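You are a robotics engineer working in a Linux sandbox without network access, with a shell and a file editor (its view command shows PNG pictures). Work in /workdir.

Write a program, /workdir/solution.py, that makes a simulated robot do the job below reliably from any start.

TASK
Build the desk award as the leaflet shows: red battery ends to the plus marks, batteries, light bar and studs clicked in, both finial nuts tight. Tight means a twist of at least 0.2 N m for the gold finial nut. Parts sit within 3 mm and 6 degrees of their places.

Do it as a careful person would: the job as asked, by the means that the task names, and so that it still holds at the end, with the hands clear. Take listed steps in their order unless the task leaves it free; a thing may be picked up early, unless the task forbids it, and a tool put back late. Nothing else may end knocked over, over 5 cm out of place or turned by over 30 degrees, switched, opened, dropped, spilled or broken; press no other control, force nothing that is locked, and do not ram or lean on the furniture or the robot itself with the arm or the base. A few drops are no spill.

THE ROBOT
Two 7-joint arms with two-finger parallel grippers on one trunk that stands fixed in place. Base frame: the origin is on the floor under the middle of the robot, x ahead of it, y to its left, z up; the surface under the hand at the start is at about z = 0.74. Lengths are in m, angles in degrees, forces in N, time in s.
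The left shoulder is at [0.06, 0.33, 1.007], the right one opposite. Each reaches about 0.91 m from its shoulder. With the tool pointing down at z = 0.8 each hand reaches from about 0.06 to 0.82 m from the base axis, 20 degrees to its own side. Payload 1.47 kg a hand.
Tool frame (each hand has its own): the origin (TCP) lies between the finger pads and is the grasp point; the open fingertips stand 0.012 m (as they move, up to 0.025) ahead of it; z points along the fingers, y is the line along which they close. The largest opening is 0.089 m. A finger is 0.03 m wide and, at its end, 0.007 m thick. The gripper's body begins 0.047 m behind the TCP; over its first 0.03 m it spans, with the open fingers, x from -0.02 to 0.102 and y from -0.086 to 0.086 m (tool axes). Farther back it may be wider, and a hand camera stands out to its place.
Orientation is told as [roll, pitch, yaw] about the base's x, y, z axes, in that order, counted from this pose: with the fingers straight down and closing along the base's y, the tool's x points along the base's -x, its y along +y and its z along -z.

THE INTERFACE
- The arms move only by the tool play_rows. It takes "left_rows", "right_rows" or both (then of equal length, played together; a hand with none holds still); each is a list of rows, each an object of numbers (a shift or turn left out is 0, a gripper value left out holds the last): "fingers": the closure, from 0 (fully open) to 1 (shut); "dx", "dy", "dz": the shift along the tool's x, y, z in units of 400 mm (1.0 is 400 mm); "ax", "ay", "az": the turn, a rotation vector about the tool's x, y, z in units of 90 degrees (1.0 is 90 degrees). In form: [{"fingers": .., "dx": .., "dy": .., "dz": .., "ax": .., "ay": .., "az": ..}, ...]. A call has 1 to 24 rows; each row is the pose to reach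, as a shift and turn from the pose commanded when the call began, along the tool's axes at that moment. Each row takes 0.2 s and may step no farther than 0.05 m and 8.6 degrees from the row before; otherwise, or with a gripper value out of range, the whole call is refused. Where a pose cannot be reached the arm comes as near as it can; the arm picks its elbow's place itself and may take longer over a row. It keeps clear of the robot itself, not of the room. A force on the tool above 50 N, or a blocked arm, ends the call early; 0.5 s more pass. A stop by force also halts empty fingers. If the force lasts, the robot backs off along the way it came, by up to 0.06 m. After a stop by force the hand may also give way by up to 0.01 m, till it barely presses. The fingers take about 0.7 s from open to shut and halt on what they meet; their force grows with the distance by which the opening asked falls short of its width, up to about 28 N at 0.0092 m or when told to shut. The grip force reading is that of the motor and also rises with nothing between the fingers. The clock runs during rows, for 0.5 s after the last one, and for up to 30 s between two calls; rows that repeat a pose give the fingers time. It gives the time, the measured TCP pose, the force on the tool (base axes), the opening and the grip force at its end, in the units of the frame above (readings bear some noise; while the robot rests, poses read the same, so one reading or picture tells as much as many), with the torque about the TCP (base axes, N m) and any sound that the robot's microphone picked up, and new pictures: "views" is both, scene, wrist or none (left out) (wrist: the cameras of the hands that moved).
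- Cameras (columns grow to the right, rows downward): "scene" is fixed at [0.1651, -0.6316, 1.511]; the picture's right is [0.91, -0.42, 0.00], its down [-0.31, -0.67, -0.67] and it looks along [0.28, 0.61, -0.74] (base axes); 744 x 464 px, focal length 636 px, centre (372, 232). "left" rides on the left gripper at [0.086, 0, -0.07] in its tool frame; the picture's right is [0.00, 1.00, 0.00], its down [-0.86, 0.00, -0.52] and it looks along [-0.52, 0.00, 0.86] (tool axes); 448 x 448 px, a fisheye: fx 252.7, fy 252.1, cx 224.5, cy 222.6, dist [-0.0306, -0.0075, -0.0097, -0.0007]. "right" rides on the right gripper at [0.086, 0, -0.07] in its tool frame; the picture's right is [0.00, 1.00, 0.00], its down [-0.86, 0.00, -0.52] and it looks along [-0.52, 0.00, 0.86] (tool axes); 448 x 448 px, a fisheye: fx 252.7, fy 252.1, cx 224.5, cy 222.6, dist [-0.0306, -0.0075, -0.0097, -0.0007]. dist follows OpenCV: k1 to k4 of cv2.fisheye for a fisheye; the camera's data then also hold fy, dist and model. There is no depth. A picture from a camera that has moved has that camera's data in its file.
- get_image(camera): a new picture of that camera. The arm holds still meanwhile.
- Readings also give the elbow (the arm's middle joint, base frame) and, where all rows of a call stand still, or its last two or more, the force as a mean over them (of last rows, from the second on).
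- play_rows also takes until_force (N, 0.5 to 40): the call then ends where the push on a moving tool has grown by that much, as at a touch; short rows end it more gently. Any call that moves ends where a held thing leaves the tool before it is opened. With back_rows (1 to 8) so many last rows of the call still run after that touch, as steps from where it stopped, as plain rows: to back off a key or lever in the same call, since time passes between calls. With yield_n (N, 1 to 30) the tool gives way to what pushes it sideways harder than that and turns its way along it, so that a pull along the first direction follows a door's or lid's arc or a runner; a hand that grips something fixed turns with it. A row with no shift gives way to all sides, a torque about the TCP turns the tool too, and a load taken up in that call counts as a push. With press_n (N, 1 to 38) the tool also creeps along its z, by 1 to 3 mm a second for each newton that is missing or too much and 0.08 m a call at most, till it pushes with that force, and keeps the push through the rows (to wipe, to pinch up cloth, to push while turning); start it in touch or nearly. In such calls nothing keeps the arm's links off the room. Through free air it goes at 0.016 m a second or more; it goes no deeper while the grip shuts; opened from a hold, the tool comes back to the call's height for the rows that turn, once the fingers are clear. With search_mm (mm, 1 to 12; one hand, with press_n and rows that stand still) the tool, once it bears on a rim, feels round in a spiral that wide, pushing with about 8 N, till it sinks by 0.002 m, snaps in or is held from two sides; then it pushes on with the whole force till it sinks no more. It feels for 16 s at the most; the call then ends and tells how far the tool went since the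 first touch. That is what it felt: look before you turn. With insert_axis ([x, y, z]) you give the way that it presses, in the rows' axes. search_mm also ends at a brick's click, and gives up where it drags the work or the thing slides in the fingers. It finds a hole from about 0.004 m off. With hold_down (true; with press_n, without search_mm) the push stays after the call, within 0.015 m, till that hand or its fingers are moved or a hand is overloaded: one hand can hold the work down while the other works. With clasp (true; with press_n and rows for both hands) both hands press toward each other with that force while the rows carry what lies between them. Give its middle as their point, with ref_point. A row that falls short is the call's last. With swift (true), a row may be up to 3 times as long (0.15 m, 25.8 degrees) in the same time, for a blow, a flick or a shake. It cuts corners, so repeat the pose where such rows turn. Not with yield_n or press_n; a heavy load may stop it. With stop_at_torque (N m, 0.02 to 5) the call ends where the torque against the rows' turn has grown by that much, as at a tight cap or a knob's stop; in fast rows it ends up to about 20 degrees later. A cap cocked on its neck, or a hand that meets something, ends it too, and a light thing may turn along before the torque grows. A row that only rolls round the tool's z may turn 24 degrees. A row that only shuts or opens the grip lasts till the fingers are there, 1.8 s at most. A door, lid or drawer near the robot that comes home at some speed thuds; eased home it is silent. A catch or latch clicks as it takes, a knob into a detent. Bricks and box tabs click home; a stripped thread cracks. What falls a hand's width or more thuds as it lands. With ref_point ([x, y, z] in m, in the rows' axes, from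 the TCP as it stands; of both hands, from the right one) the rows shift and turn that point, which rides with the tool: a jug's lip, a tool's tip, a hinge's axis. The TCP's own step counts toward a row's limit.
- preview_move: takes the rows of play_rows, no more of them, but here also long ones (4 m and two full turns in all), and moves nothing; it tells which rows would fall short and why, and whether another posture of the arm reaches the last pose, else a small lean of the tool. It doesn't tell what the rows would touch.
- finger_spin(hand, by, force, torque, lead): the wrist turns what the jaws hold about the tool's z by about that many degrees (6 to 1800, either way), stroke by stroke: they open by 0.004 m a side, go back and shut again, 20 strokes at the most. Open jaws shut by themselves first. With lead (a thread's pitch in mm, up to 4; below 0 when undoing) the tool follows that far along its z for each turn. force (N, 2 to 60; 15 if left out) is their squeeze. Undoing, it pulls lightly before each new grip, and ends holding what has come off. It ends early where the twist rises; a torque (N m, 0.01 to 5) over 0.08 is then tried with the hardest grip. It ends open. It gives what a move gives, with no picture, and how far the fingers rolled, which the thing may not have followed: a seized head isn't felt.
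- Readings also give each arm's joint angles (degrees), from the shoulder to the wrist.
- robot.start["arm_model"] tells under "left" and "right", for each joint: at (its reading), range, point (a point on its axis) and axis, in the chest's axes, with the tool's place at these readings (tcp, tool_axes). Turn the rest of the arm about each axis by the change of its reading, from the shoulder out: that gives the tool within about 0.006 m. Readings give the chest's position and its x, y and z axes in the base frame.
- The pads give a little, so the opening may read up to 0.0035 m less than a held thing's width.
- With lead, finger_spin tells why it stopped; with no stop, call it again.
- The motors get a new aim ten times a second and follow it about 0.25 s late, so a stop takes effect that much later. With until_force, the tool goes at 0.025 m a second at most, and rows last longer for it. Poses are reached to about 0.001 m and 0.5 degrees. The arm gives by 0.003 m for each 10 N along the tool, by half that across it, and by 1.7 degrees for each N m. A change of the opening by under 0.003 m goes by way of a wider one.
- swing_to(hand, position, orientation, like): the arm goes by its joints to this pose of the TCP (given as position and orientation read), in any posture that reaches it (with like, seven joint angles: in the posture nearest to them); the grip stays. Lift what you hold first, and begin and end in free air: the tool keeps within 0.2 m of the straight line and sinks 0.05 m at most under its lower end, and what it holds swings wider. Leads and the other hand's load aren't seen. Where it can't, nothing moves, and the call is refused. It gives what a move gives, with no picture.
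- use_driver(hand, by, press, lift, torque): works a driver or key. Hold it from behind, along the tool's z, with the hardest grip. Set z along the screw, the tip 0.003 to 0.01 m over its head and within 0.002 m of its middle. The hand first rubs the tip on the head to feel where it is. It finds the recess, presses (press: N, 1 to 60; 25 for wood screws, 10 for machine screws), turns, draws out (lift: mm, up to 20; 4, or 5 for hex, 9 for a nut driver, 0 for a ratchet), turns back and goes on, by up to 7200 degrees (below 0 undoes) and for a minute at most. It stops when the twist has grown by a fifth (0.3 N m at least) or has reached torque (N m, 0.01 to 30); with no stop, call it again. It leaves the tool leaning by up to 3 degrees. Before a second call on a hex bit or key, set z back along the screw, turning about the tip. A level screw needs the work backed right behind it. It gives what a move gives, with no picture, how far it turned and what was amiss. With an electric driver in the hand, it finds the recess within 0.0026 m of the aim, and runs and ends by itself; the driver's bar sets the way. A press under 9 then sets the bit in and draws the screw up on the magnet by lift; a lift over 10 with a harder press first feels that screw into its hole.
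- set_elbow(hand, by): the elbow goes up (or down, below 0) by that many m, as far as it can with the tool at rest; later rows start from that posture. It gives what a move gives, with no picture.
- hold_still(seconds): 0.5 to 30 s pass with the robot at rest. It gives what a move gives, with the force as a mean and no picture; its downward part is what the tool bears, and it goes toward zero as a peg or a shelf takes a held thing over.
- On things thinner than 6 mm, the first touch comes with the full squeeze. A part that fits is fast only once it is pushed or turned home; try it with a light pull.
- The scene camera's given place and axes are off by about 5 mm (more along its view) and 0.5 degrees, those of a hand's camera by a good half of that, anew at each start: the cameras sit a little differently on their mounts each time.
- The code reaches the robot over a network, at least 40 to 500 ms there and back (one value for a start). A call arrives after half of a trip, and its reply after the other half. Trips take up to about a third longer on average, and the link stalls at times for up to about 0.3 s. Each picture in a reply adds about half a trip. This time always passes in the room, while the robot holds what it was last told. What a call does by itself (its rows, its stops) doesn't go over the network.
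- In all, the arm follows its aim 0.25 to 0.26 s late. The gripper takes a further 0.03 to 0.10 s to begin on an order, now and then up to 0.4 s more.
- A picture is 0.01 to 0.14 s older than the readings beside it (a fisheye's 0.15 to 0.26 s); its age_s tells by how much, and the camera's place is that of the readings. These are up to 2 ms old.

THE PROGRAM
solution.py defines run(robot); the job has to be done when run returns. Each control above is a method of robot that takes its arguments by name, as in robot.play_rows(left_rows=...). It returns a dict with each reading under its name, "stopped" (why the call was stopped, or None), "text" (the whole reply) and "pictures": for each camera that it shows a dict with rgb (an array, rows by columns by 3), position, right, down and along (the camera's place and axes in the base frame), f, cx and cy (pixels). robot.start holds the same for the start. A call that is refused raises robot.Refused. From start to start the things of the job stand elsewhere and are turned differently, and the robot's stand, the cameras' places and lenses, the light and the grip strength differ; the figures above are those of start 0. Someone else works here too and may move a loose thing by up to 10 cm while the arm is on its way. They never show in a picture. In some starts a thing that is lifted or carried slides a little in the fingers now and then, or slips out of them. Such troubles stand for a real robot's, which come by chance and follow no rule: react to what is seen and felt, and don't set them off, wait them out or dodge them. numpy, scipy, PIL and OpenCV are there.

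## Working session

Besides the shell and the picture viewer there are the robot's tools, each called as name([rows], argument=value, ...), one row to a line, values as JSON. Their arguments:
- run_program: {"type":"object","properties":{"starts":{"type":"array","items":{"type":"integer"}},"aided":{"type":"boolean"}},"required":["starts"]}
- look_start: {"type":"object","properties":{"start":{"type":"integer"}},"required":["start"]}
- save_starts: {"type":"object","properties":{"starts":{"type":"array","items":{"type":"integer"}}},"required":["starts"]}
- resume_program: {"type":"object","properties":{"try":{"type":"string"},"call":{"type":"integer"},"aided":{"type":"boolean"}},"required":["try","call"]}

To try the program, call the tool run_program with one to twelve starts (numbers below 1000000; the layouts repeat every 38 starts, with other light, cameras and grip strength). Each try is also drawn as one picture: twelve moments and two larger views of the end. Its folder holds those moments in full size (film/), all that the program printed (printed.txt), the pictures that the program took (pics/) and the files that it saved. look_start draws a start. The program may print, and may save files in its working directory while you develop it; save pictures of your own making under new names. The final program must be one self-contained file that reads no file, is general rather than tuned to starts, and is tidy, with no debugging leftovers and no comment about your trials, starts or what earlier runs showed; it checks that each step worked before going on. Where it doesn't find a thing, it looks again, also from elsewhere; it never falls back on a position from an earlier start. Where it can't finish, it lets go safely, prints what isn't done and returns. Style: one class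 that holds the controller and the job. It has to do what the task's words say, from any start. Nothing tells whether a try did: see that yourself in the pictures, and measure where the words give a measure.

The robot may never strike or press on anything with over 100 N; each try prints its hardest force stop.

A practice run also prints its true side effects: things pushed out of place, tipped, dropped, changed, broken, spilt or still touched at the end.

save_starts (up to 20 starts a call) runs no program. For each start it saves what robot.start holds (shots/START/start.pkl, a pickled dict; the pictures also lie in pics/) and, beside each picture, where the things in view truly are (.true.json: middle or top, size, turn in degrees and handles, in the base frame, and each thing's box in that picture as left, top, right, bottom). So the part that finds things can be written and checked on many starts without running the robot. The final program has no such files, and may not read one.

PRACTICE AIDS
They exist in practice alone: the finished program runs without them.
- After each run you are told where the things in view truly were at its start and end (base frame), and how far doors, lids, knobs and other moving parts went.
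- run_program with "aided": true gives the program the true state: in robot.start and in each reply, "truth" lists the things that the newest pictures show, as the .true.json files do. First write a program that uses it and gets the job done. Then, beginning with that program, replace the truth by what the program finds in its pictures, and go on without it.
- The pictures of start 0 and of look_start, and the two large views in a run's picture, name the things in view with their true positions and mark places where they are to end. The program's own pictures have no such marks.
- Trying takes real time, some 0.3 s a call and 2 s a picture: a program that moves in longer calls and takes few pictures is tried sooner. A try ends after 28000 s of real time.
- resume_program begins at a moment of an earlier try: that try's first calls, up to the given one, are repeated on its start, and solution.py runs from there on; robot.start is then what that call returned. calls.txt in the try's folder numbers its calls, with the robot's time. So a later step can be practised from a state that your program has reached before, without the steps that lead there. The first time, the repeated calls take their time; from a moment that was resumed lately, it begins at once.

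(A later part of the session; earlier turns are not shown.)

View /workdir/tmp/a.png

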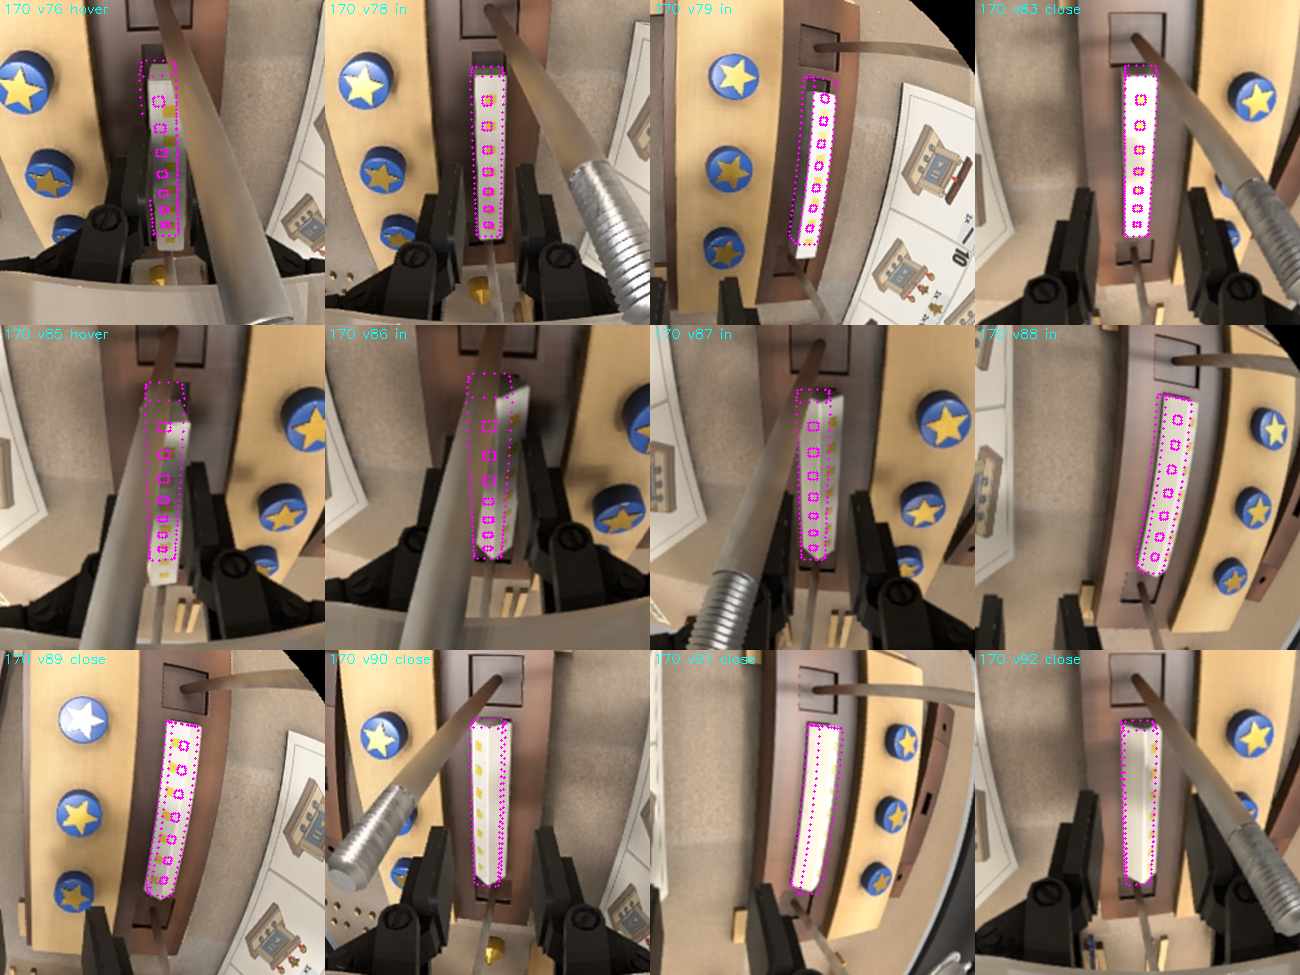

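```bash
cd /workdir && wc -l src/*.py && cat src/a_geom.py
```

```text
  389 src/a_geom.py
  179 src/a_pict.py
  139 src/b_motion.py
  286 src/c_plan.py
   79 src/d_look.py
   74 src/e_see.py
  217 src/f_find.py
  157 src/g_hold.py
  138 src/h_fit.py
   83 src/i_job.py
    4 src/z_run.py
 1745 total
"""Builds the desk award with both arms, guided by the two hand cameras.

Lengths are in mm and angles in degrees; a pose is a 4 x 4 matrix in the robot's base frame.
"""

import functools
import itertools
import math
from types import SimpleNamespace

import cv2
import numpy as np
from scipy.spatial import ConvexHull
from scipy.spatial.transform import Rotation

X, Y, Z = np.eye(3)


# ---------------------------------------------------------------- poses

def frame(position=(0, 0, 0), turn=(0, 0, 0)):
    pose = np.eye(4)
    pose[:3, :3] = cv2.Rodrigues(np.radians(np.array(turn, float)))[0]
    pose[:3, 3] = position
    return pose


def turn_of(pose):
    return Rotation.from_matrix(pose[:3, :3]).as_rotvec(degrees=True)


def inverse(pose):
    back = np.eye(4)
    back[:3, :3] = pose[:3, :3].T
    back[:3, 3] = -pose[:3, 3] @ pose[:3, :3]
    return back


def carry(pose, points):
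    """The points, given in the frame of one pose or of a stack of poses, in the outer frame."""
    points = np.asarray(points, float)
    shift = pose[..., None, :3, 3] if points.ndim > 1 else pose[..., :3, 3]
    return points @ np.swapaxes(pose[..., :3, :3], -1, -2) + shift


def moved(pose, shift):
    pose = pose.copy()
    pose[..., :3, 3] += shift
    return pose


def length(vectors):
    return np.sqrt(np.sum(np.square(vectors), axis=-1))


def unit(vectors):
    return vectors / (length(vectors)[..., None] + 1e-12)


def wrap(angle):
    return (angle + 180) % 360 - 180


def bearing(vector):
    return np.degrees(np.arctan2(vector[..., 1], vector[..., 0]))


def slant(vectors):
    """The angle between unit vectors and straight up."""
    return np.degrees(np.arccos(np.clip(vectors[..., 2], -1, 1)))


def turn_between(start, end):
    """The shortest turn that takes one unit vector to another."""
    return unit(np.cross(start, end) + 1e-9 * X) * np.degrees(np.arccos(np.clip(start @ end, -1, 1)))


def tool_pose(position, heading, lean=(0, 0, 0)):
    """A tool that points down with its camera toward the heading, and is then leaned."""
    return frame(position, lean) @ frame(turn=heading * Z) @ frame(turn=180 * X)


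def heading_and_lean(tool):
    lean = turn_between(Z, -tool[:3, 2])
    return float(bearing(frame(turn=-lean)[:3, :3] @ tool[:3, 0])), lean


# ---------------------------------------------------------------- shapes

GREEN, RED, BLUE, GOLD, MAPLE, WALNUT, WHITE, DARK, STEEL = range(9)


def convex(corners, colour=-1):
    corners = np.array(corners, float)
    hull = ConvexHull(corners)
    normals = hull.equations[:, :3]
    edges = [(*corners[np.delete(hull.simplices[i], k)], normals[i], normals[j])
             for i, beside in enumerate(hull.neighbors) for k, j in enumerate(beside)
             if j > i and normals[i] @ normals[j] < 0.9999]
    rim = np.vstack([corners] + [np.linspace(a, b, int(length(b - a) / 20) + 2)[1:-1] for a, b, *_ in edges])
    return SimpleNamespace(colour=colour, planes=np.unique(hull.equations.round(5), axis=0), edges=edges,
                           corners=corners, rim=rim, triangles=corners[hull.simplices], normals=normals)


def prism(outline, span, colour=-1, axis=2):
    return convex([np.insert(np.array(point, float), axis, end) for point in outline for end in span], colour)


def box(xs, ys, zs, colour=-1):
    return prism([(x, y) for x in xs for y in ys], zs, colour)


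def slab(xs, ys, zs, colour):
    """A box with all its edges bevelled by 1 mm."""
    return convex([corner + (1 - face) * (-1) ** np.array(ends) for face in (X, Y, Z) for ends in np.ndindex(2, 2, 2)
                   for corner in [np.array([span[end] for span, end in zip((xs, ys, zs), ends)])]], colour)


def circle(radius, centre=(0, 0), sides=24):
    angles = np.radians(np.arange(sides) * 360 / sides)
    return np.stack([np.cos(angles), np.sin(angles)], 1) * radius + centre


def star(outer, inner, centre, span, colour, axis):
    tips, notches = circle(outer, sides=10)[:, ::-1], circle(inner, sides=10)[:, ::-1]
    return [prism(np.array([tips[k], notches[k - 1], notches[k + 1], -0.3 * notches[k]]) + centre, span, colour, axis)
            for k in range(0, 10, 2)]


def around(centre, size):
    return centre - size / 2, centre + size / 2


def material(solid, points):
    """The colour of the stuff at each point, or -1 for air."""
    found = np.full(points.shape[:-1], -1)
    for block in solid.blocks + solid.hollows:
        found[(points @ block.planes[:, :3].T + block.planes[:, 3]).max(-1) < 0] = block.colour
    return found


def shape(blocks, hollows=(), step=3.0):
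    """A union of convex blocks less convex hollows, with points sampled on its faces and its edges."""
    solid = SimpleNamespace(blocks=list(blocks), hollows=list(hollows))
    faces, edges = [], []
    for block in solid.blocks + solid.hollows:
        sign = 1 if block.colour >= 0 else -1
        for (a, b, c), normal in zip(block.triangles, block.normals):
            count = math.ceil(length(np.cross(b - a, c - a)) / step ** 2)
            u, v = (np.outer([0.754878, 0.569840], np.arange(count) + len(faces)) + 0.5) % 1
            u, v = np.where(u + v > 1, [1 - u, 1 - v], [u, v])
            faces += [[a + i * (b - a) + j * (c - a), sign * normal] for i, j in zip(u, v)]
        for a, b, one, other in block.edges:
            count = max(3 if length(b - a) > 3.5 else 1, round(length(b - a) / step))
            edges += [[a + (b - a) * (k + 0.5) / count, unit(b - a), sign * one, sign * other] for k in range(count)]
    skin, normals = np.array(faces).transpose(1, 0, 2)
    colours = material(solid, skin - 0.05 * normals)
    bare = (colours >= 0) & (material(solid, skin + 0.05 * normals) < 0)
    solid.skin, solid.normals, solid.colours = skin[bare], normals[bare], colours[bare]
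    solid.outer = np.flatnonzero(material(SimpleNamespace(blocks=solid.blocks, hollows=[]), solid.skin + 0.05 * solid.normals) < 0)
    solid.area = len(solid.outer) * step ** 2 / 2

    points, tangents, one, other = np.array(edges).transpose(1, 0, 2)
    ring = circle(1, sides=24)[1::2]
    ring = ring[:, :1] * one[:, None] + ring[:, 1:] * np.cross(tangents, one)[:, None]
    stuff = material(solid, points[:, None] + 0.3 * ring)
    air = (stuff < 0).sum(1)
    rounded = np.sum(one * other, 1) > 0.8
    two_coloured = stuff.max(1) != np.where(stuff < 0, 99, stuff).min(1)
    real = (air > 0) & (air < 12) & ((air != 6) | two_coloured | rounded)
    real[np.setdiff1d(np.arange(len(points)), np.unique(points.round(1), axis=0, return_index=True)[1])] = False
    solid.edge, solid.tangent, solid.rounded = points[real], tangents[real], rounded[real]
    solid.sides = np.stack([one, other], 1)[real]
    solid.outward = unit(np.sum(ring * (stuff < 0)[..., None], 1))[real]
    solid.cloud = np.vstack([solid.skin[::2], solid.edge])
    corners = np.vstack([block.corners for block in solid.blocks])
    solid.corners = corners[ConvexHull(corners).vertices]
    solid.bounds = np.stack([corners.min(0), corners.max(0)])
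    return solid


# ---------------------------------------------------------------- the kit

def half_turns(*axes):
    return [frame()] + [frame(turn=180 * axis) for axis in axes]


def steps_about(axis, count):
    return [frame(turn=axis * 360 * k / count) for k in range(count)]


def shifts(*distances):
    return [frame(sign * distance * X) for distance in distances for sign in (-1, 1)]


def pinch(axis, width, spots, bites, fitting=True):
    """Grips across an axis of a part: the pads cover one of the spots, their tips a bite past it."""
    return SimpleNamespace(axis=np.array(axis, float), width=width, spots=spots, bites=bites, fitting=fitting)


def marks(normal, spots, aside, contrast, weight):
    """Spots on the face with this normal that are darker, by at least the contrast, than the places aside from them."""
    return SimpleNamespace(normal=normal, points=np.array(spots) + np.outer([0, *aside], X)[:, None], contrast=contrast, weight=weight)


def kit():
    """The parts, each about its middle with x along its length, z up and its front toward -y."""
    along = lambda z, *xs: [(x, 0, z) for x in xs]
    level = lambda angle: (math.cos(math.radians(angle)), math.sin(math.radians(angle)), 0)
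    part = lambda solid, alike, pinches, **more: SimpleNamespace(
        **{'solid': solid, 'alike': alike, 'pinches': pinches, 'tilts': 31, 'centred': False, 'rolls': (0,), 'clicks': 0,
           'slack': 1.8, 'spins': 0, 'guises': [frame()], 'tumbles': [], 'flips': [], 'marks': [],
           'rights_itself': 0, 'in_grooves': False, **more})
    return {
        'battery': part(
            shape([prism(circle(7), (-25, 13), GREEN, 0), prism(circle(7), (13, 24.2), RED, 0)], step=2.5),
            steps_about(X, 60), [pinch(Y, 14, along(0, 0), (4, 2.5)), pinch(Y, 14, along(0, -14, 14), (4, 2), False),
                                 pinch(X, 50, along(0, 0), (4, 1.5), False)],
            tilts=9, centred=True, clicks=12, spins=X),
        'cover': part(
            shape([box((-108, 108), (-28, 28), (-6.5, 5.5), MAPLE)]
                  + [box((-99, 99), around(y, 4), (-11.5, -6), MAPLE) for y in (-21, 21)]
                  + [prism(circle(2, (x, 0), 12), (5, 11.5), STEEL) for x in (-50, 0, 50)], step=6),
            half_turns(Z), [pinch(Y, 56, along(0, 0, -25, 25), (4, 2)), pinch(Y, 56, along(0, -55, 55), (4,), False)],
            guises=half_turns(X) + shifts(3, 6, 10, 15)),
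        'stud': part(
            shape([prism(circle(11.8), (-5.5, 5.7), BLUE)] + star(10.3, 5.1, (0, 0), (4, 6.6), GOLD, 2),
                  [prism(circle(2.5, sides=12), (-5.5, 2))], step=2),
            steps_about(Z, 5), [pinch(level(angle), 24, along(0, 0), (3.8, 2, -0.7)) for angle in range(0, 36, 9)],
            clicks=10, spins=Z, rights_itself=35,
            guises=[flip @ turn for flip in half_turns(X) for turn in steps_about(Z, 20)[:4]]),
        'light bar': part(
            shape([box((-54, 54), (-7.5, 7.5), (-8, 8), WHITE)]
                  + [box(around(x, 4.5), around(0, 4.5), (7, 8), GOLD) for x in range(-42, 43, 14)], step=4),
            half_turns(Z), [pinch(Y, 15, along(4, 18, 15, 21), (2.5, 1.5)), pinch(Y, 15, along(2, 0, -38, 38), (6, 2, -0.5), False),
                            pinch(Z, 16, along(0, -38, 38), (4, 1, -2), False)],
            tilts=1, centred=True, rolls=(-6, 6), clicks=22, slack=6.5, guises=[frame()] + shifts(14),
            flips=steps_about(X, 4), marks=[marks(Z, along(8, *range(-42, 43, 14)), (-6, 6), 0.08, 1)]),
        'pillar': part(
            shape([box((-13, 13), (-13, 13), (-60, 60), MAPLE)],
                  [box((7, 13), (-3.6, 3.6), (-60, 60)), prism(circle(3.7, sides=12), (-60, 60))], step=4),
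            half_turns(X), [pinch(axis, 26, [(0, 0, 40)], (14, 22, 8)) for axis in (Y, X)]
            + [pinch(axis, 26, [(0, 0, -40), (0, 0, 0)], (8,), False) for axis in (Y, X)],
            guises=steps_about(Z, 12)),
        'blue panel': part(
            shape([slab((-67.5, 67.5), (-2, 4), (-35, 35), BLUE),
                   prism([(-38, -17), (-38, 21), (-6, 2)], (-3.8, -1), GOLD, 1)]
                  + [box(around(x, 10), (-3.8, -1), (-16.7, 21), GOLD) for x in (10, 29)], step=5),
            [frame()], [pinch(Y, 8, along(25, 0), (12, 6)), pinch(Z, 70, along(0, -45, 45), (3,), False)],
            in_grooves=True, guises=[frame(Y) @ flip @ frame(-Y) for flip in half_turns(X, Y, Z)] + shifts(3, 6, 10)),
        'rail': part(
            shape([box((-60.4, 60.4), (-8, 8), (-6.5, 6.5), WALNUT), slab((-67.5, 67.5), (-3, 3), (-6.5, 6.5), WALNUT)], step=4),
            half_turns(Z), [pinch(Y, 16, along(0, 0, -20, 20), (4, 1)), pinch(Y, 16, along(0, -44, 44), (4,), False),
                            pinch(Z, 13, along(0, -44, 44), (5,), False)],
            in_grooves=True, guises=steps_about(X, 4)[:2] + shifts(3, 7, 11), flips=half_turns(X)),
        'name panel': part(
            shape([slab((-67.5, 67.5), (-3, 3), (-10.5, 10.5), GOLD)], step=4),
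            half_turns(Z), [pinch(Y, 6, along(4, 0, -20, 20), (9, 3)), pinch(Y, 6, along(0, -48, 48), (7,), False),
                            pinch(Z, 21, along(0, -48, 48, -36, 36), (2, 0.8), False)],
            in_grooves=True, flips=half_turns(X),
            guises=[frame(turn=roll * X) for roll in (0, -30, -15, 15, 30)] + shifts(2, 4, 7, 10, 14),
            marks=[marks(y * Y, [(3.5 * y, 3 * y, z) for z in (-2, 0, 2, 4)], [-7 * y], 0.05, 0.35) for y in (-1, 1)]),
        'beam': part(
            shape([box((-98, 98), (-15, 15), (-7, 7), WALNUT)],
                  [box((-10.6, 10.6), (-5.7, 5.7), (-3, 7))] + [prism(circle(3.7, (x, 0), 12), (-7, 7)) for x in (-75, 75)], step=4),
            half_turns(Z), [pinch(Y, 30, along(0, 0, -20, 20), (4.5, 2)), pinch(Y, 30, along(0, -60, 60), (4.5,), False),
                            pinch(Z, 14, along(0, -60, 60), (8,), False)],
            guises=half_turns(X) + shifts(3, 6, 10, 15)),
        'crest': part(
            shape(star(27, 12.5, (0, 4.5), (-5, 5), GOLD, 1)
                  + [box((-9.5, 9.5), (-5, 5), (-31.5, -19), GOLD), box((-5, 5), (-5, 5), (-20, 0), GOLD)], step=2.5),
            half_turns(Z), [pinch(Y, 10, along(8, 0), (8, 2)), pinch(Y, 10, along(11, -15, 15) + along(-24, 0), (6, 2), False),
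                            pinch(X, 18, along(-28, 0), (3.5,), False), pinch(Z, 62, along(0, 0), (3.5,), False)]),
        'nut': part(
            shape([convex([(*point, z) for radius, z in ((13.5, -14), (13.5, 2), (2, 14.2))
                           for point in circle(radius, sides=12)], GOLD)],
                  [prism(circle(3.5, sides=12), (-14, -2))], step=2),
            steps_about(Z, 36), [pinch(Y, 26.5, along(-6, 0), (5, 1.5))], tilts=1, centred=True, slack=7.7, spins=Z,
            rights_itself=30, tumbles=half_turns(X) + [turn @ frame(turn=tilt * X) for tilt in (22, 90) for turn in steps_about(Z, 12)]),
    }


def award_base():
    """The base and its two rods, about the middle of its top face."""
    return shape(
        [box((-60, 60), (-115, 115), (-30, 0), WALNUT), box(around(-8.6, 12.6), (-85, 85), (-18, -16.5), WHITE)]
        + [prism(circle(2.75, (31, y), 12), (-6, 137), STEEL) for y in (-75, 75)],
        [box(around(-26, 48), (-100, 100), (-16.5, 0)), box(around(31, 16.5), (-55, 55), (-6, 0))]
        + [box(around(31, 28), around(y, 28), (-5, 0)) for y in (-75, 75)], step=6)


def tray():
    """What is fixed to the mat round the base: pegs, stands and corner stops."""
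    blocks = [box(around(x + side, 5), around(y, 8), (-30, -22), MAPLE)
              for x in (-70, -120, -170) for side in (-10, 10) for y in (-176, -214)]
    blocks += [box(around(x + side, 8), around(y, span), (-30, top), MAPLE)
               for x, y, span, apart, top in ((5, 250, 100, 7.5, -22), (75, 250, 100, 7.5, -18), (25, -330, 30, 9.5, -20))
               for side in (-apart, apart)]
    blocks += [box((x * sx, 70.5 * sx), (y * sy, 125.5 * sy), (-30, -22), MAPLE)
               for sx in (-1, 1) for sy in (-1, 1) for x, y in ((60.5, 90.5), (35.5, 115.5))]
    return shape(blocks, step=5)


def leaflet():
    """The leaflet on its stand, behind the base."""
    return shape([prism([(124, -30), (276, 232), (322, -30)], (-345, 79), WHITE, 1)], step=60)


# The leaflet's steps: the part, its place from the middle of the base's top face, its turn about the upright.
STEPS = (
    [('battery', (-26, y, -9.5), -90) for y in (0, 57, -57)]
    + [('cover', (-26, 0, 6.5), -90)]
    + [('stud', (-26, y, 17.5), -90) for y in (0, 50, -50)]
    + [('light bar', (31, 0, 2), -90), ('pillar', (31, 75, 55), -90), ('pillar', (31, -75, 55), 90),
       ('blue panel', (31, 0, 44.5), -90), ('rail', (31, 0, 86.5), -90), ('name panel', (31, 0, 103.5), -90),
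       ('beam', (31, 0, 122), -90), ('crest', (31, 0, 150.5), -90)]
    + [('nut', (31, y, 143), -90) for y in (75, -75)])

TIGHT, THREAD_PITCH = 0.3, 1.0
BASE_TOP, MAT_TOP, TABLE_TOP = 779.0, 749.0, 740.0
MAT = ((-210, 320), (-368, 368))
LEAFLET = SimpleNamespace(foot=127, ys=(-343, 77), run=149, rise=257)
MAP_CORNER, MAP_SIZE = np.array([100, -680]), (800, 1340)
MARGINS = np.array([1, 3, 6, 14])

# ---------------------------------------------------------------- the robot

HANDS = ('left', 'right')
SIDE = {'left': 1, 'right': -1}
SHOULDER = {hand: np.array([60.0, 330 * SIDE[hand], 1007]) for hand in HANDS}
REST = {hand: np.array([310.0, 500 * SIDE[hand], 1030]) for hand in HANDS}
OTHER = {'left': 'right', 'right': 'left'}
MEETING = (420, 0, 1000)
WIDEST = 88.8
CAMERA = np.array([86.0, 0, -70])


def tip_reach(opening):
    """How far the fingertips stand ahead of the TCP."""
    return math.sqrt(55 ** 2 - (opening / 2 - 9.0) ** 2) - 30.0


def hand_boxes(opening, shut=None):
    """Boxes (low and high corner, for y >= 0) round a hand whose fingers may close from opening to shut."""
    shut = opening if shut is None else shut
    inner, outer, tip, back = shut / 2, opening / 2, tip_reach(shut), tip_reach(opening)
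    swing = math.asin((outer - 9.0) / 55) + math.radians(25)
    return np.array([
        [(-15, inner, back - 9), (15, outer + 7, tip)],
        [(-15, inner, back - 36), (15, outer + 14, tip - 9)],
        [(-18, inner, back - 52), (18, outer + 24, tip - 32)],
        [(-18, inner, back - 70), (18, outer + 34, tip - 50)],
        [(-20, 20, -100), (20, 44 + 48 * math.sin(swing), -82 + 48 * math.cos(swing))],
        [(-24, -1, -80), (24, 42, -47)],
        [(-37, -1, -150), (37, 54, -70)],
        [(-56, -1, -123), (-30, 30, -82)],
        [(72, -1, -102), (112, 13, -64)],
        [(36, -1, -130), (80, 4, -85)],
        [(-55, -1, -330), (55, 55, -150)]], float)


@functools.lru_cache(64)
def hand_points(opening, shut, coarse=False):
    """Points on the faces of the hand's boxes; coarse: only on the fingertips and the outer corners."""
    points = []
    steps = (5, 99, 99, 99, 99, 99, 99, 99, 99, 99, 999) if coarse else (3, 5, 6, 6, 6, 6, 7, 6, 5, 4, 14)
    for (low, high), step in zip(hand_boxes(opening, shut), steps):
        axes = [np.linspace(a, b, math.ceil((b - a) / step) + 1) for a, b in zip(low, high)]
        grid = np.stack(np.meshgrid(*axes), -1).reshape(-1, 3)
        outer = (grid[:, 2] == high[2]) if coarse else (grid == high).any(1) | (grid == low)[:, :2].any(1)
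        points.append(grid[outer & (grid[:, 1] >= -1)])
    points = np.vstack(points)
    return np.vstack([points, points * (1, -1, 1)])


def gap(boxes, pose, points):
    """How near the points come to the boxes of a hand at this pose."""
    x, y, z = carry(inverse(pose), points).T
    apart = [np.maximum(boxes[:, 0, k, None] - values, values - boxes[:, 1, k, None])
             for k, values in enumerate((x, np.abs(y), z))]
    return float(np.maximum(np.maximum(apart[0], apart[1]), apart[2]).min())


def leeway(relief, points):
    """The least height of the points over each layer of a height map."""
    x = np.clip((points[..., 0] - MAP_CORNER[0] + 0.5).astype(int), 0, MAP_SIZE[0] - 1)
    y = np.clip((points[..., 1] - MAP_CORNER[1] + 0.5).astype(int), 0, MAP_SIZE[1] - 1)
    return (points[..., 2] - 0.1 * relief.reshape(len(relief), -1)[:, x * MAP_SIZE[1] + y]).min(-1)
```

```bash
cd /workdir && cat src/b_motion.py src/c_plan.py
```

```text
class AwardBuilder:
    """Finds the parts, plans the grips and builds the award; a setback is raised as RuntimeError."""

    def __init__(self, robot):
        self.robot = robot
        self.state = robot.start
        self.kit = kit()
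        self.base = SimpleNamespace(name='base', solid=award_base(), pose=None)
        self.tray, self.leaflet = tray(), leaflet()
        self.loose, self.placed, self.spots = [], [], []
        self.held = dict.fromkeys(HANDS)
        self.mount = {hand: np.zeros(6) for hand in HANDS}
        self.cast = dict.fromkeys(HANDS)
        self.random = np.random.default_rng(0)
        self.grips = {name: self.list_grips(kind) for name, kind in self.kit.items()}
        self.heard = ''
        self.blame = {}
        self.intent = None

    # ------------------------------------------------------------ moving

    def call(self, control, **arguments):
        reply = getattr(self.robot, control)(**arguments)
        if 'left_position' in reply:
            self.state = reply
        self.heard += ' %s' % reply.get('heard', '')
        return reply

    def tool(self, hand):
        pose = frame(1000 * np.array(self.state[hand + '_position']))
        turn = Rotation.from_euler('xyz', self.state[hand + '_orientation'], degrees=True)
        pose[:3, :3] = turn.as_matrix() * (-1, 1, -1)
        return pose

    def opening(self, hand):
        return float(np.clip(1000 * self.state[hand + '_grip_width'], 0, WIDEST))

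    def play(self, hand, poses, opening=None, stride=45, **options):
        """Takes the tool through the poses along straight lines and returns the last reply."""
        poses, views = list(poses), options.pop('views', None)
        while poses:
            here = last = self.tool(hand)
            rows = []
            while poses and len(rows) < 24:
                shift, turn = poses[0][:3, 3] - last[:3, 3], turn_of(inverse(last) @ poses[0])
                count = math.ceil(max(length(shift) / stride, length(turn) / 8, 1) - 1e-6)
                last = poses.pop(0) if count == 1 else moved(last @ frame(turn=turn / count), shift / count)
                step = inverse(here) @ last
                values = [*step[:3, 3] / 400, *turn_of(step) / 90]
                rows.append(dict(zip(('dx', 'dy', 'dz', 'ax', 'ay', 'az'), map(float, values))))
                if opening is not None:
                    rows[-1]['fingers'] = float(np.clip(1 - opening / WIDEST, 0, 1))
            if views and not poses:
                options['views'] = views
            reply = self.call('play_rows', **{hand + '_rows': rows}, **options)
            headway = inverse(here) @ self.tool(hand)
            if reply['stopped'] or poses and length(headway[:3, 3]) + length(turn_of(headway)) < 1:
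                break
        return reply

    def go(self, hand, poses, opening=None, **options):
        """Plays a move through free air and makes sure that it has arrived."""
        reply = self.play(hand, poses, opening, **options)
        if reply['stopped']:
            raise RuntimeError(reply['stopped'])
        miss = inverse(self.tool(hand)) @ poses[-1]
        if length(miss[:3, 3]) > 15 or length(turn_of(miss)) > 5:
            raise RuntimeError('the %s arm falls short' % hand)
        return reply

    def settle(self, hand, target, within=0.35):
        for _ in range(4):
            miss = inverse(self.tool(hand)) @ target
            if np.abs(miss[:3, 3]).max() < within and np.abs(turn_of(miss)).max() < within:
                break
            self.go(hand, [target] * 3, stride=15)

    def twist(self, hand):
        """The heading of the camera, counted from straight away from the shoulder, as the wrist is wound."""
        tool = self.tool(hand)
        joint = SIDE[hand] * self.state[hand + '_joint angles'][6]
        return joint + wrap(heading_and_lean(tool)[0] - bearing(tool[:3, 3] - SHOULDER[hand]) - joint)

    def arc(self, hand, target):
        """Poses from here to the target that go round the shoulder and never wind the wrist past its stop."""
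        ends = []
        for pose in (self.tool(hand), target):
            heading, lean = heading_and_lean(pose)
            out = pose[:3, 3] - SHOULDER[hand]
            ends.append(np.array([length(out[:2]), bearing(out), out[2], wrap(heading - bearing(out)), *lean]))
        ends[0][3] = self.twist(hand)
        change = ends[1] - ends[0]
        distance = math.hypot(change[0], math.radians(change[1]) * max(ends[0][0], ends[1][0]))
        count = math.ceil(max(distance / 40, (abs(change[1] + change[3]) + length(change[4:])) / 7.5, 1))
        return [tool_pose(SHOULDER[hand] + carry(frame(turn=around_z * Z), (radius, 0, z)), around_z + twist, lean)
                for radius, around_z, z, twist, *lean in np.linspace(*ends, count + 1)]

    def outline(self, hand, opening=None):
        """Points on the hand and on what it holds, in the tool's frame."""
        now, load = round(self.opening(hand)), self.held[hand]
        then = now if opening is None else round(opening)
        points = hand_points(max(now, then), min(now, then))
        return np.vstack([points, carry(load.grip, load.solid.cloud)]) if load else points

    def travel(self, hand, target, opening=None, **options):
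        """Goes to the target over whatever stands in the way, rising and sinking upright at the ends."""
        relief, points, way = self.relief()[-1:], self.outline(hand, opening), self.arc(hand, target)
        needed = np.array([pose[2, 3] - min(0, leeway(relief, carry(pose, points))[0]) for pose in way])
        apart = np.abs(np.subtract.outer(range(len(way)), range(len(way))))
        heights = (needed - 22 * np.maximum(apart - (len(way) > 3), 0)).max(1)
        over = [moved(pose, (height - pose[2, 3]) * Z) for pose, height in zip(way, heights)]
        if abs(self.state[hand + '_joint angles'][2]) > 22:
            self.go(hand, [over[0]] * 2)
            self.call('set_elbow', hand=hand, by=0.3)
        elif heights[0] > way[0][2, 3] + 1:
            over.insert(0, over[0])
        if heights[-1] > target[2, 3] + 1:
            drop = heights[-1] - target[2, 3]
            over += [moved(target, rest * Z) for rest in np.linspace(drop, 0, math.ceil(drop / 25) + 1)]
        return self.go(hand, over[1:] + [target] * 3, opening, **options)

    def park(self, hand):
        rest = tool_pose(REST[hand], 0)
        if length(self.tool(hand)[:3, 3] - rest[:3, 3]) > 40:
            self.travel(hand, rest)

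    def unwind(self, hand):
        """Brings an arm whose shoulder has wound up back to its usual posture, high over the bench."""
        if np.abs(self.state[hand + '_joint angles'])[[0, 2]].max() > 110:
            self.play(hand, [moved(self.tool(hand), (REST[hand][2] + 30 - self.tool(hand)[2, 3]) * Z)])
            if self.tool(hand)[2, 3] > REST[hand][2] - 20:
                self.call('swing_to', hand=hand, position=(REST[hand] / 1000).tolist(), orientation=[0, 0, 180],
                          like=[-30, -35, 0, 137, 0, 77, -30])

    def use(self, hand):
        """Gets the other arm out of this one's way."""
        self.park(OTHER[hand])

    # ------------------------------------------------------------ planning

    def ground(self, points):
        """The height of the table, the mat or the base under the points."""
        x, y = (points[..., k] - self.base.pose[k, 3] for k in (0, 1))
        on_mat = (x > MAT[0][0]) & (x < MAT[0][1]) & (y > MAT[1][0]) & (y < MAT[1][1])
        return np.where((np.abs(x) < 56) & (np.abs(y) < 111), BASE_TOP, np.where(on_mat, MAT_TOP, TABLE_TOP))

    def relief(self, *left_out):
        """Height maps of the bench (1 mm cells, in tenths of a mm), with all things grown by each of the margins."""
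        layers = np.empty((len(MARGINS), *MAP_SIZE), np.uint16)
        if self.base.pose is None:
            layers[:, :560], layers[:, 560:] = 9400, 10200
            return layers

        def paint(heights, corners, height):
            cells = (corners[:, :2] - MAP_CORNER)[:, ::-1]
            cv2.fillConvexPoly(heights, cv2.convexHull(np.round(8 * cells).astype(np.int32)), int(10 * height), shift=3)

        def patch(xs, ys):
            return carry(self.base.pose, [(x, y, 0) for x in xs for y in ys])

        floor, heights = np.full(MAP_SIZE, 10 * TABLE_TOP, np.uint16), np.zeros(MAP_SIZE, np.uint16)
        paint(floor, patch(*MAT), MAT_TOP)
        for x in range(0, LEAFLET.run, 3):
            paint(heights, patch((LEAFLET.foot + x, LEAFLET.foot + LEAFLET.run + 30), LEAFLET.ys),
                  MAT_TOP + (x + 3) * LEAFLET.rise / LEAFLET.run)
        paint(heights, carry(self.base.pose, self.base.solid.blocks[0].corners), BASE_TOP)
        paint(heights, patch(around(-26, 62), (-100, 100)), BASE_TOP - 21)
        blocks = [carry(self.base.pose, block.corners) for block in self.tray.blocks + self.base.solid.blocks[2:]]
        blocks += [carry(thing.pose, block.corners) for thing in self.loose + self.placed if not self.is_among(thing, left_out)
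                   for block in thing.solid.blocks]
        for corners in sorted(blocks, key=lambda corners: corners[:, 2].max()):
            paint(heights, corners, corners[:, 2].max())
        for layer, margin in zip(layers, MARGINS):
            grown = cv2.dilate(heights, np.ones((2 * margin - 1,) * 2, np.uint8))
            layer[:] = cv2.max(cv2.add(grown, 10 * int(margin) - 5), cv2.add(floor, 8 if margin < 10 else 140))
        return layers

    @staticmethod
    def list_grips(kind):
        """Every tool pose, in the part's frame, with which the part can be held."""
        grips = []
        for way in kind.pinches:
            down = -Z if abs(way.axis[2]) < 0.5 else Y
            for angle in list(range(-180, 180, 15)) + [-8, 8]:
                approach = carry(frame(turn=angle * way.axis), down)
                askew = abs((angle + 45) % 90 - 45)
                for closing in (way.axis, -way.axis):
                    turned = np.eye(4)
                    turned[:3, :3] = np.stack([np.cross(closing, approach), closing, approach], 1)
                    grips += [
                        (moved(turned, spot + turned[:3, :3] @ (aside, 0, bite - tip_reach(way.width))), way.width,
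                         way.fitting and abs(angle) <= kind.tilts and not (aside and kind.centred),
                         0.3 * i + 0.9 * k + abs(aside) / (10 if askew > 10 else 5) + askew / 45)
                        for i, spot in enumerate(way.spots) for k, bite in enumerate(way.bites) if bite > 1.2 or askew < 10
                        for aside in (0, -7, 7, -11, 11)]
        poses, widths, fitting, costs = map(np.array, zip(*grips))
        return SimpleNamespace(poses=poses, widths=widths, fitting=fitting, costs=costs)

    @staticmethod
    def strain(hand, tools):
        """How awkward these tool poses are for an arm; infinite where it cannot take them."""
        along = tools[..., :3, 2]
        flange = tools[..., :3, 3] - 247 * along - SHOULDER[hand]
        forearm = flange - 200 * Z
        ahead = unit(forearm - np.sum(forearm * along, -1, keepdims=True) * along)
        reach = length(flange - 76 * ahead)
        twist = np.degrees(np.arccos(np.clip(np.sum(ahead * tools[..., :3, 0], -1), -1, 1)))
        bend = np.sum(unit(forearm) * along, -1)
        across = length(flange[..., :2] + (0, 2 * SHOULDER[hand][1]))
        cost = ((np.maximum(twist - 90, 0) / 30) ** 2 + twist / 400 + np.maximum(reach - 610, 0) / 15
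                + np.maximum(170 - reach, 0) / 25 + np.maximum(bend - 0.85, 0) * 30 + np.maximum(290 - across, 0) / 20
                + np.maximum(-SIDE[hand] * tools[..., 1, 3] - 50, 0) / 100)
        return np.where((reach > 641) | (reach < 100) | (twist > 138) | (flange[..., 0] < 40) | (across < 220), np.inf, cost)

    @staticmethod
    def crowding(stop, tool, width):
        """The cost of the nearest obstacle as the hand comes and goes at a stop, and the opening to use there."""
        best = (np.inf, None)
        for penalty, spare in ((0, 18), (0.7, 12), (2, 7)) if stop.kind == 'take' else ((0, 9), (0.7, 5)):
            opening = min(round(width + spare), round(WIDEST))
            points = carry(tool, hand_points(opening, round(width)))
            clear = leeway(stop.relief[:3], points) > 0
            if clear[0] and stop.kind != 'fit' and slant(-tool[:3, 2]) > 5:
                clear &= leeway(stop.relief[:3], np.vstack([points - back * tool[:3, 2] for back in (20, 45)])) > 0
            best = min(best, (penalty + (np.inf, 3, 0.8, 0)[clear.sum()], opening), key=lambda option: option[0])
            if best[0] <= penalty + 0.7:
                break
        return best

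    @staticmethod
    def stop(poses, relief, kind, costs=0, allowed=True, above=45):
        """A place to 'take' a part, 'rest' it, 'offer' it to the other hand or 'fit' it: its poses there and what stands near."""
        return SimpleNamespace(poses=np.array(poses), relief=relief, kind=kind, costs=costs, allowed=allowed, above=above)

    def rough_costs(self, hand, stop, grips, widths):
        """The least that each grip can cost with each pose of a stop."""
        tilt = slant(-np.einsum('sij,gj->gsi', stop.poses[:, :3, :3], grips[:, :3, 2]))
        cost = np.full(tilt.shape, np.inf)
        for width in np.unique(widths):
            pairs = np.argwhere((tilt < 66) & (widths == width)[:, None])
            for first in range(0, len(pairs), 2000):
                g, s = pairs[first:first + 2000].T
                tools = stop.poses[s] @ grips[g]
                strain = np.maximum(self.strain(hand, tools), self.strain(hand, moved(tools, stop.above * Z)))
                near = np.flatnonzero(np.isfinite(strain))
                points = carry(tools[near], hand_points(round(width + 5), round(width), True))
                near = near[leeway(stop.relief[:1], points)[0] > 0]
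                cost[g[near], s[near]] = strain[near] + (tilt[g[near], s[near]] / (18 if stop.kind == 'fit' else 28)) ** 2
        return cost + stop.costs

    def choose(self, hand, part, stops, limit=30):
        """The cheapest grip that works at all the stops, with the part's pose and the opening at each, or None."""
        grips = self.grips[part.name]
        usable, costs = np.flatnonzero((grips.fitting | (stops[-1].kind != 'fit')) & stops[-1].allowed), []
        for stop in stops:
            cost = self.rough_costs(hand, stop, grips.poses[usable], grips.widths[usable])
            kept = np.isfinite(cost).any(1)
            usable, costs = usable[kept], [each[kept] for each in costs + [cost]]
        own = (grips.costs + self.blame.get((hand, part.name), 0))[usable]
        hopes, best, patience = own + sum(cost.min(1) for cost in costs), None, 300
        for g in np.argsort(hopes):
            if hopes[g] > limit or patience <= 0:
                break
            patience -= 12 if best else 1
            plan = SimpleNamespace(hand=hand, part=part, stops=stops, grip=grips.poses[usable[g]], cost=own[g],
                                   width=grips.widths[usable[g]], poses=[], openings=[], which=[])
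            if gap(hand_boxes(plan.width + 2), plan.grip, part.solid.cloud) < 0.3:
                continue
            for stop, cost in zip(stops, costs):
                least, opening, which = np.inf, None, 0
                for s in np.argsort(cost[g])[:12]:
                    if cost[g, s] < least - 0.3 and plan.cost < limit:
                        extra, width = self.crowding(stop, stop.poses[s] @ plan.grip, plan.width)
                        if cost[g, s] + extra < least:
                            least, opening, which = cost[g, s] + extra, width, s
                plan.cost += least
                plan.poses.append(stop.poses[which])
                plan.openings.append(opening)
                plan.which.append(which)
            if plan.cost < limit:
                best, limit = plan, plan.cost - 0.2
        return best

    def source(self, part, relief, pose=None):
        """The stop where a part lies; where room is short, a long part may be gripped a little askew."""
        pose, alike = part.pose if pose is None else pose, self.kit[part.name].alike
        rolls = (0, -8, 8, -16, 16) if len(alike) < 3 else (0,)
        poses = [pose @ twin @ frame(turn=roll * X) for twin in alike for roll in rolls]
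        return self.stop(poses, relief, 'take', np.tile(np.abs(rolls) / 2, len(alike)))

    def twin_nearest(self, part, pose, target):
        """Of the poses in which a part looks as it does in this one, the nearest to the target."""
        return min((pose @ twin for twin in self.kit[part.name].alike), key=lambda twin: length(turn_of(inverse(twin) @ target)))

    def seat(self, step, relief):
        """The stop at a part's place in the award."""
        kind = self.kit[step[0]]
        poses = [self.goal(step) @ twin @ frame(turn=roll * X) for twin in kind.alike for roll in kind.rolls]
        return self.stop(poses, relief, 'fit', above=self.entry(step) + 14)

    def goal(self, step):
        return self.base.pose @ frame(step[1], step[2] * Z)

    def entry(self, step):
        """How far above its place a part first meets what guides it there."""
        bottom = step[1][2] + self.kit[step[0]].solid.bounds[0, 2]
        mouth = {'battery': -3, 'cover': 0, 'stud': 18, 'light bar': 0, 'pillar': 137, 'beam': 137, 'crest': 129, 'nut': 137}
        return mouth.get(step[0], 115) - bottom

    def resting_poses(self, part, turned, relief):
        """Poses in which the part, turned so, can be set down on free and level spots between the arms."""
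        room = 2 * cv2.distanceTransform((relief[0, ::2, ::2] < 10 * MAT_TOP + 15).astype(np.uint8), cv2.DIST_L2, 5)
        spots = np.array([(x, y, 0.0) for x in range(250, 600, 14) for y in range(-420, 421, 14)])
        poses = []
        for yaw in range(0, 360, 30):
            turn = frame(turn=yaw * Z) @ turned
            corners = carry(turn, part.solid.corners)
            places = spots[:, None] + carry(turn, part.solid.skin[::len(part.solid.skin) // 40])
            cells = ((places[..., :2] - MAP_CORNER) / 2).astype(int)
            space = room[cells[..., 0], cells[..., 1]].min(1)
            rim = spots[:, None] + [corners.min(0) - 10, corners.max(0) + 10]
            heights = self.ground(rim)
            inward = rim[:, 0, 0] - self.base.pose[0, 3] - MAT[0][0]
            good = (heights[:, 0] == heights[:, 1]) & (space > 14) & (inward > 0)
            merit = np.minimum(space, 50) + np.minimum(inward, 60) / 4 - np.abs(spots[:, 1]) / 12 - np.abs(spots[:, 0] - 350) / 15
            for _ in range(4):
                if good.any():
                    best = np.flatnonzero(good)[merit[good].argmax()]
                    poses.append(moved(turn, spots[best] + (heights[best, 0] - corners[:, 2].min()) * Z))
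                    good &= length(spots - spots[best]) > 90
        return np.array(poses).reshape(-1, 4, 4)

    def rest(self, part, relief, turns, costs):
        """The stop for setting a part down turned in one of these ways, each at its cost."""
        poses = [self.resting_poses(part, turn, relief) for turn in turns]
        return self.stop(np.vstack(poses), relief, 'rest', np.repeat(costs, list(map(len, poses))).astype(float))

    def plan_relay(self, step, part):
        """Plans that set the part down, to stand upright where one of the arms can then take it to its place."""
        relief, kind = self.relief(part), self.kit[part.name]
        source, seat, plans = self.source(part, relief), self.seat(step, relief), []
        tilts = np.unique(np.array([0, 0.5, 1]) * kind.rights_itself * (slant(part.pose[:3, 2]) > 45))
        across = unit(sum(way.axis for way in kind.pinches))
        rest = self.rest(part, relief, [frame(turn=tilt * across) for tilt in tilts], tilts / 10)
        for second in HANDS:
            if not self.choose(second, part, [seat]):
                continue
            handy = [tool_pose(spot + 80 * Z, bearing(spot - SHOULDER[second])) for spot in rest.poses[:, :3, 3]]
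            for first in HANDS:
                stop = self.stop(rest.poses, relief, 'rest', rest.costs + self.strain(second, np.array(handy).reshape(-1, 4, 4)))
                for _ in range(4):
                    plan = self.choose(first, part, [source, stop])
                    onward = plan and self.choose(second, part, [self.source(part, relief, self.settled(part, plan.poses[1])), seat])
                    if onward:
                        plan.cost += onward.cost + 3
                        plans.append(plan)
                    if not plan or onward and onward.cost < 6:
                        break
                    stop = self.stop(stop.poses, relief, 'rest', np.where(np.arange(len(handy)) == plan.which[1], np.inf, stop.costs))
        return plans

    def settled(self, part, pose):
        """The pose after the part has dropped level on to the side that is nearly down."""
        axis = np.abs(pose[2, :3]).argmax()
        level = pose @ frame(turn=turn_between(np.eye(3)[axis] * np.sign(pose[2, axis]), pose[2, :3]))
        level[2, 3] = self.resting_height(part.solid, level)
        return level

    def plan_shift(self, part):
        """Plans that put a part down in the open, as near to upright as it can be turned and will then stay."""
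        relief, turns, costs = self.relief(part), [frame()], [0]
        for turn in [frame(turn=90 * axis) for axis in (X, -X, Y, -Y, 2 * X)]:
            size = np.ptp(carry(turn, part.solid.corners), axis=0)
            if size[2] < 3.6 * size[:2].min():
                turns.append(turn)
                costs.append(6 - 12 * round(turn[2, 2]))
        rest = self.rest(part, relief, turns, costs)
        return list(filter(None, [self.choose(hand, part, [self.source(part, relief), rest], 45) for hand in HANDS]))

    def plan_clearing(self, part):
        """Plans that move away a loose part which keeps the fingers from this one."""
        for other in sorted(self.loose, key=lambda other: length((other.pose - part.pose)[:3, 3]))[1:4]:
            source = self.source(part, self.relief(part, other))
            plans = any(self.choose(hand, part, [source]) for hand in HANDS) and self.plan_shift(other)
            if plans:
                return plans
        return []

    def plan_offer(self, part):
        """Plans that hold a long part out by one end, so that the other hand can take it a quarter turn further round."""
        grips, relief = self.grips[part.name].poses, self.relief(part)
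        by_an_end = (np.abs(grips[:, 0, 3]) > 32) & (np.abs(grips[:, 0, 2]) < 0.2) & (grips[:, 2, 2] > -0.5)
        plans = []
        for hand in HANDS:
            poses = [frame(MEETING, SIDE[hand] * roll * X) @ twin for roll in (45, 135) for twin in half_turns(Z)]
            offer = self.stop(poses, relief, 'offer', np.array([3, 3, 9, 9]), by_an_end, 0)
            plans.append(self.choose(hand, part, [self.source(part, relief), offer]))
        return list(filter(None, plans))

    def plan_taking(self, offer):
        """A plan for the other hand to take an offered part by its free end and set it down, or None."""
        grips, relief, pose = self.grips[offer.part.name].poses, self.relief(), offer.poses[1]
        turned = frame(turn=-45 * SIDE[offer.hand] * X) @ moved(pose, -pose[:3, 3])
        apart = (np.abs(grips[:, 0, 3] - offer.grip[0, 3]) > 62) & (grips[:, :3, 2] @ turned[2, :3] < -0.98)
        rests = self.resting_poses(offer.part, turned, relief)
        return self.choose(OTHER[offer.hand], offer.part, [self.stop([pose], relief, 'take', above=0),
                                                           self.stop(rests, relief, 'rest', allowed=apart)])

    def plan(self, step, parts):
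        """How to go on with a step: fit one of the parts at once, or first set it down where that can be done."""
        plans = []
        for part in parts:
            relief = self.relief(part)
            stops = [self.source(part, relief), self.seat(step, relief)]
            plans += filter(None, [self.choose(hand, part, stops) for hand in HANDS])
        for part in parts:
            if min((plan.cost for plan in plans), default=np.inf) > 11:
                plans += self.plan_relay(step, part)
        for part in parts:
            if not plans and abs(part.pose[2, 0]) < 0.5 and part.pose[2, 2] < 0.7:
                plans += self.plan_offer(part)
            plans = plans or self.plan_shift(part) or self.plan_clearing(part)
        return min(plans, key=lambda plan: plan.cost, default=None)
```

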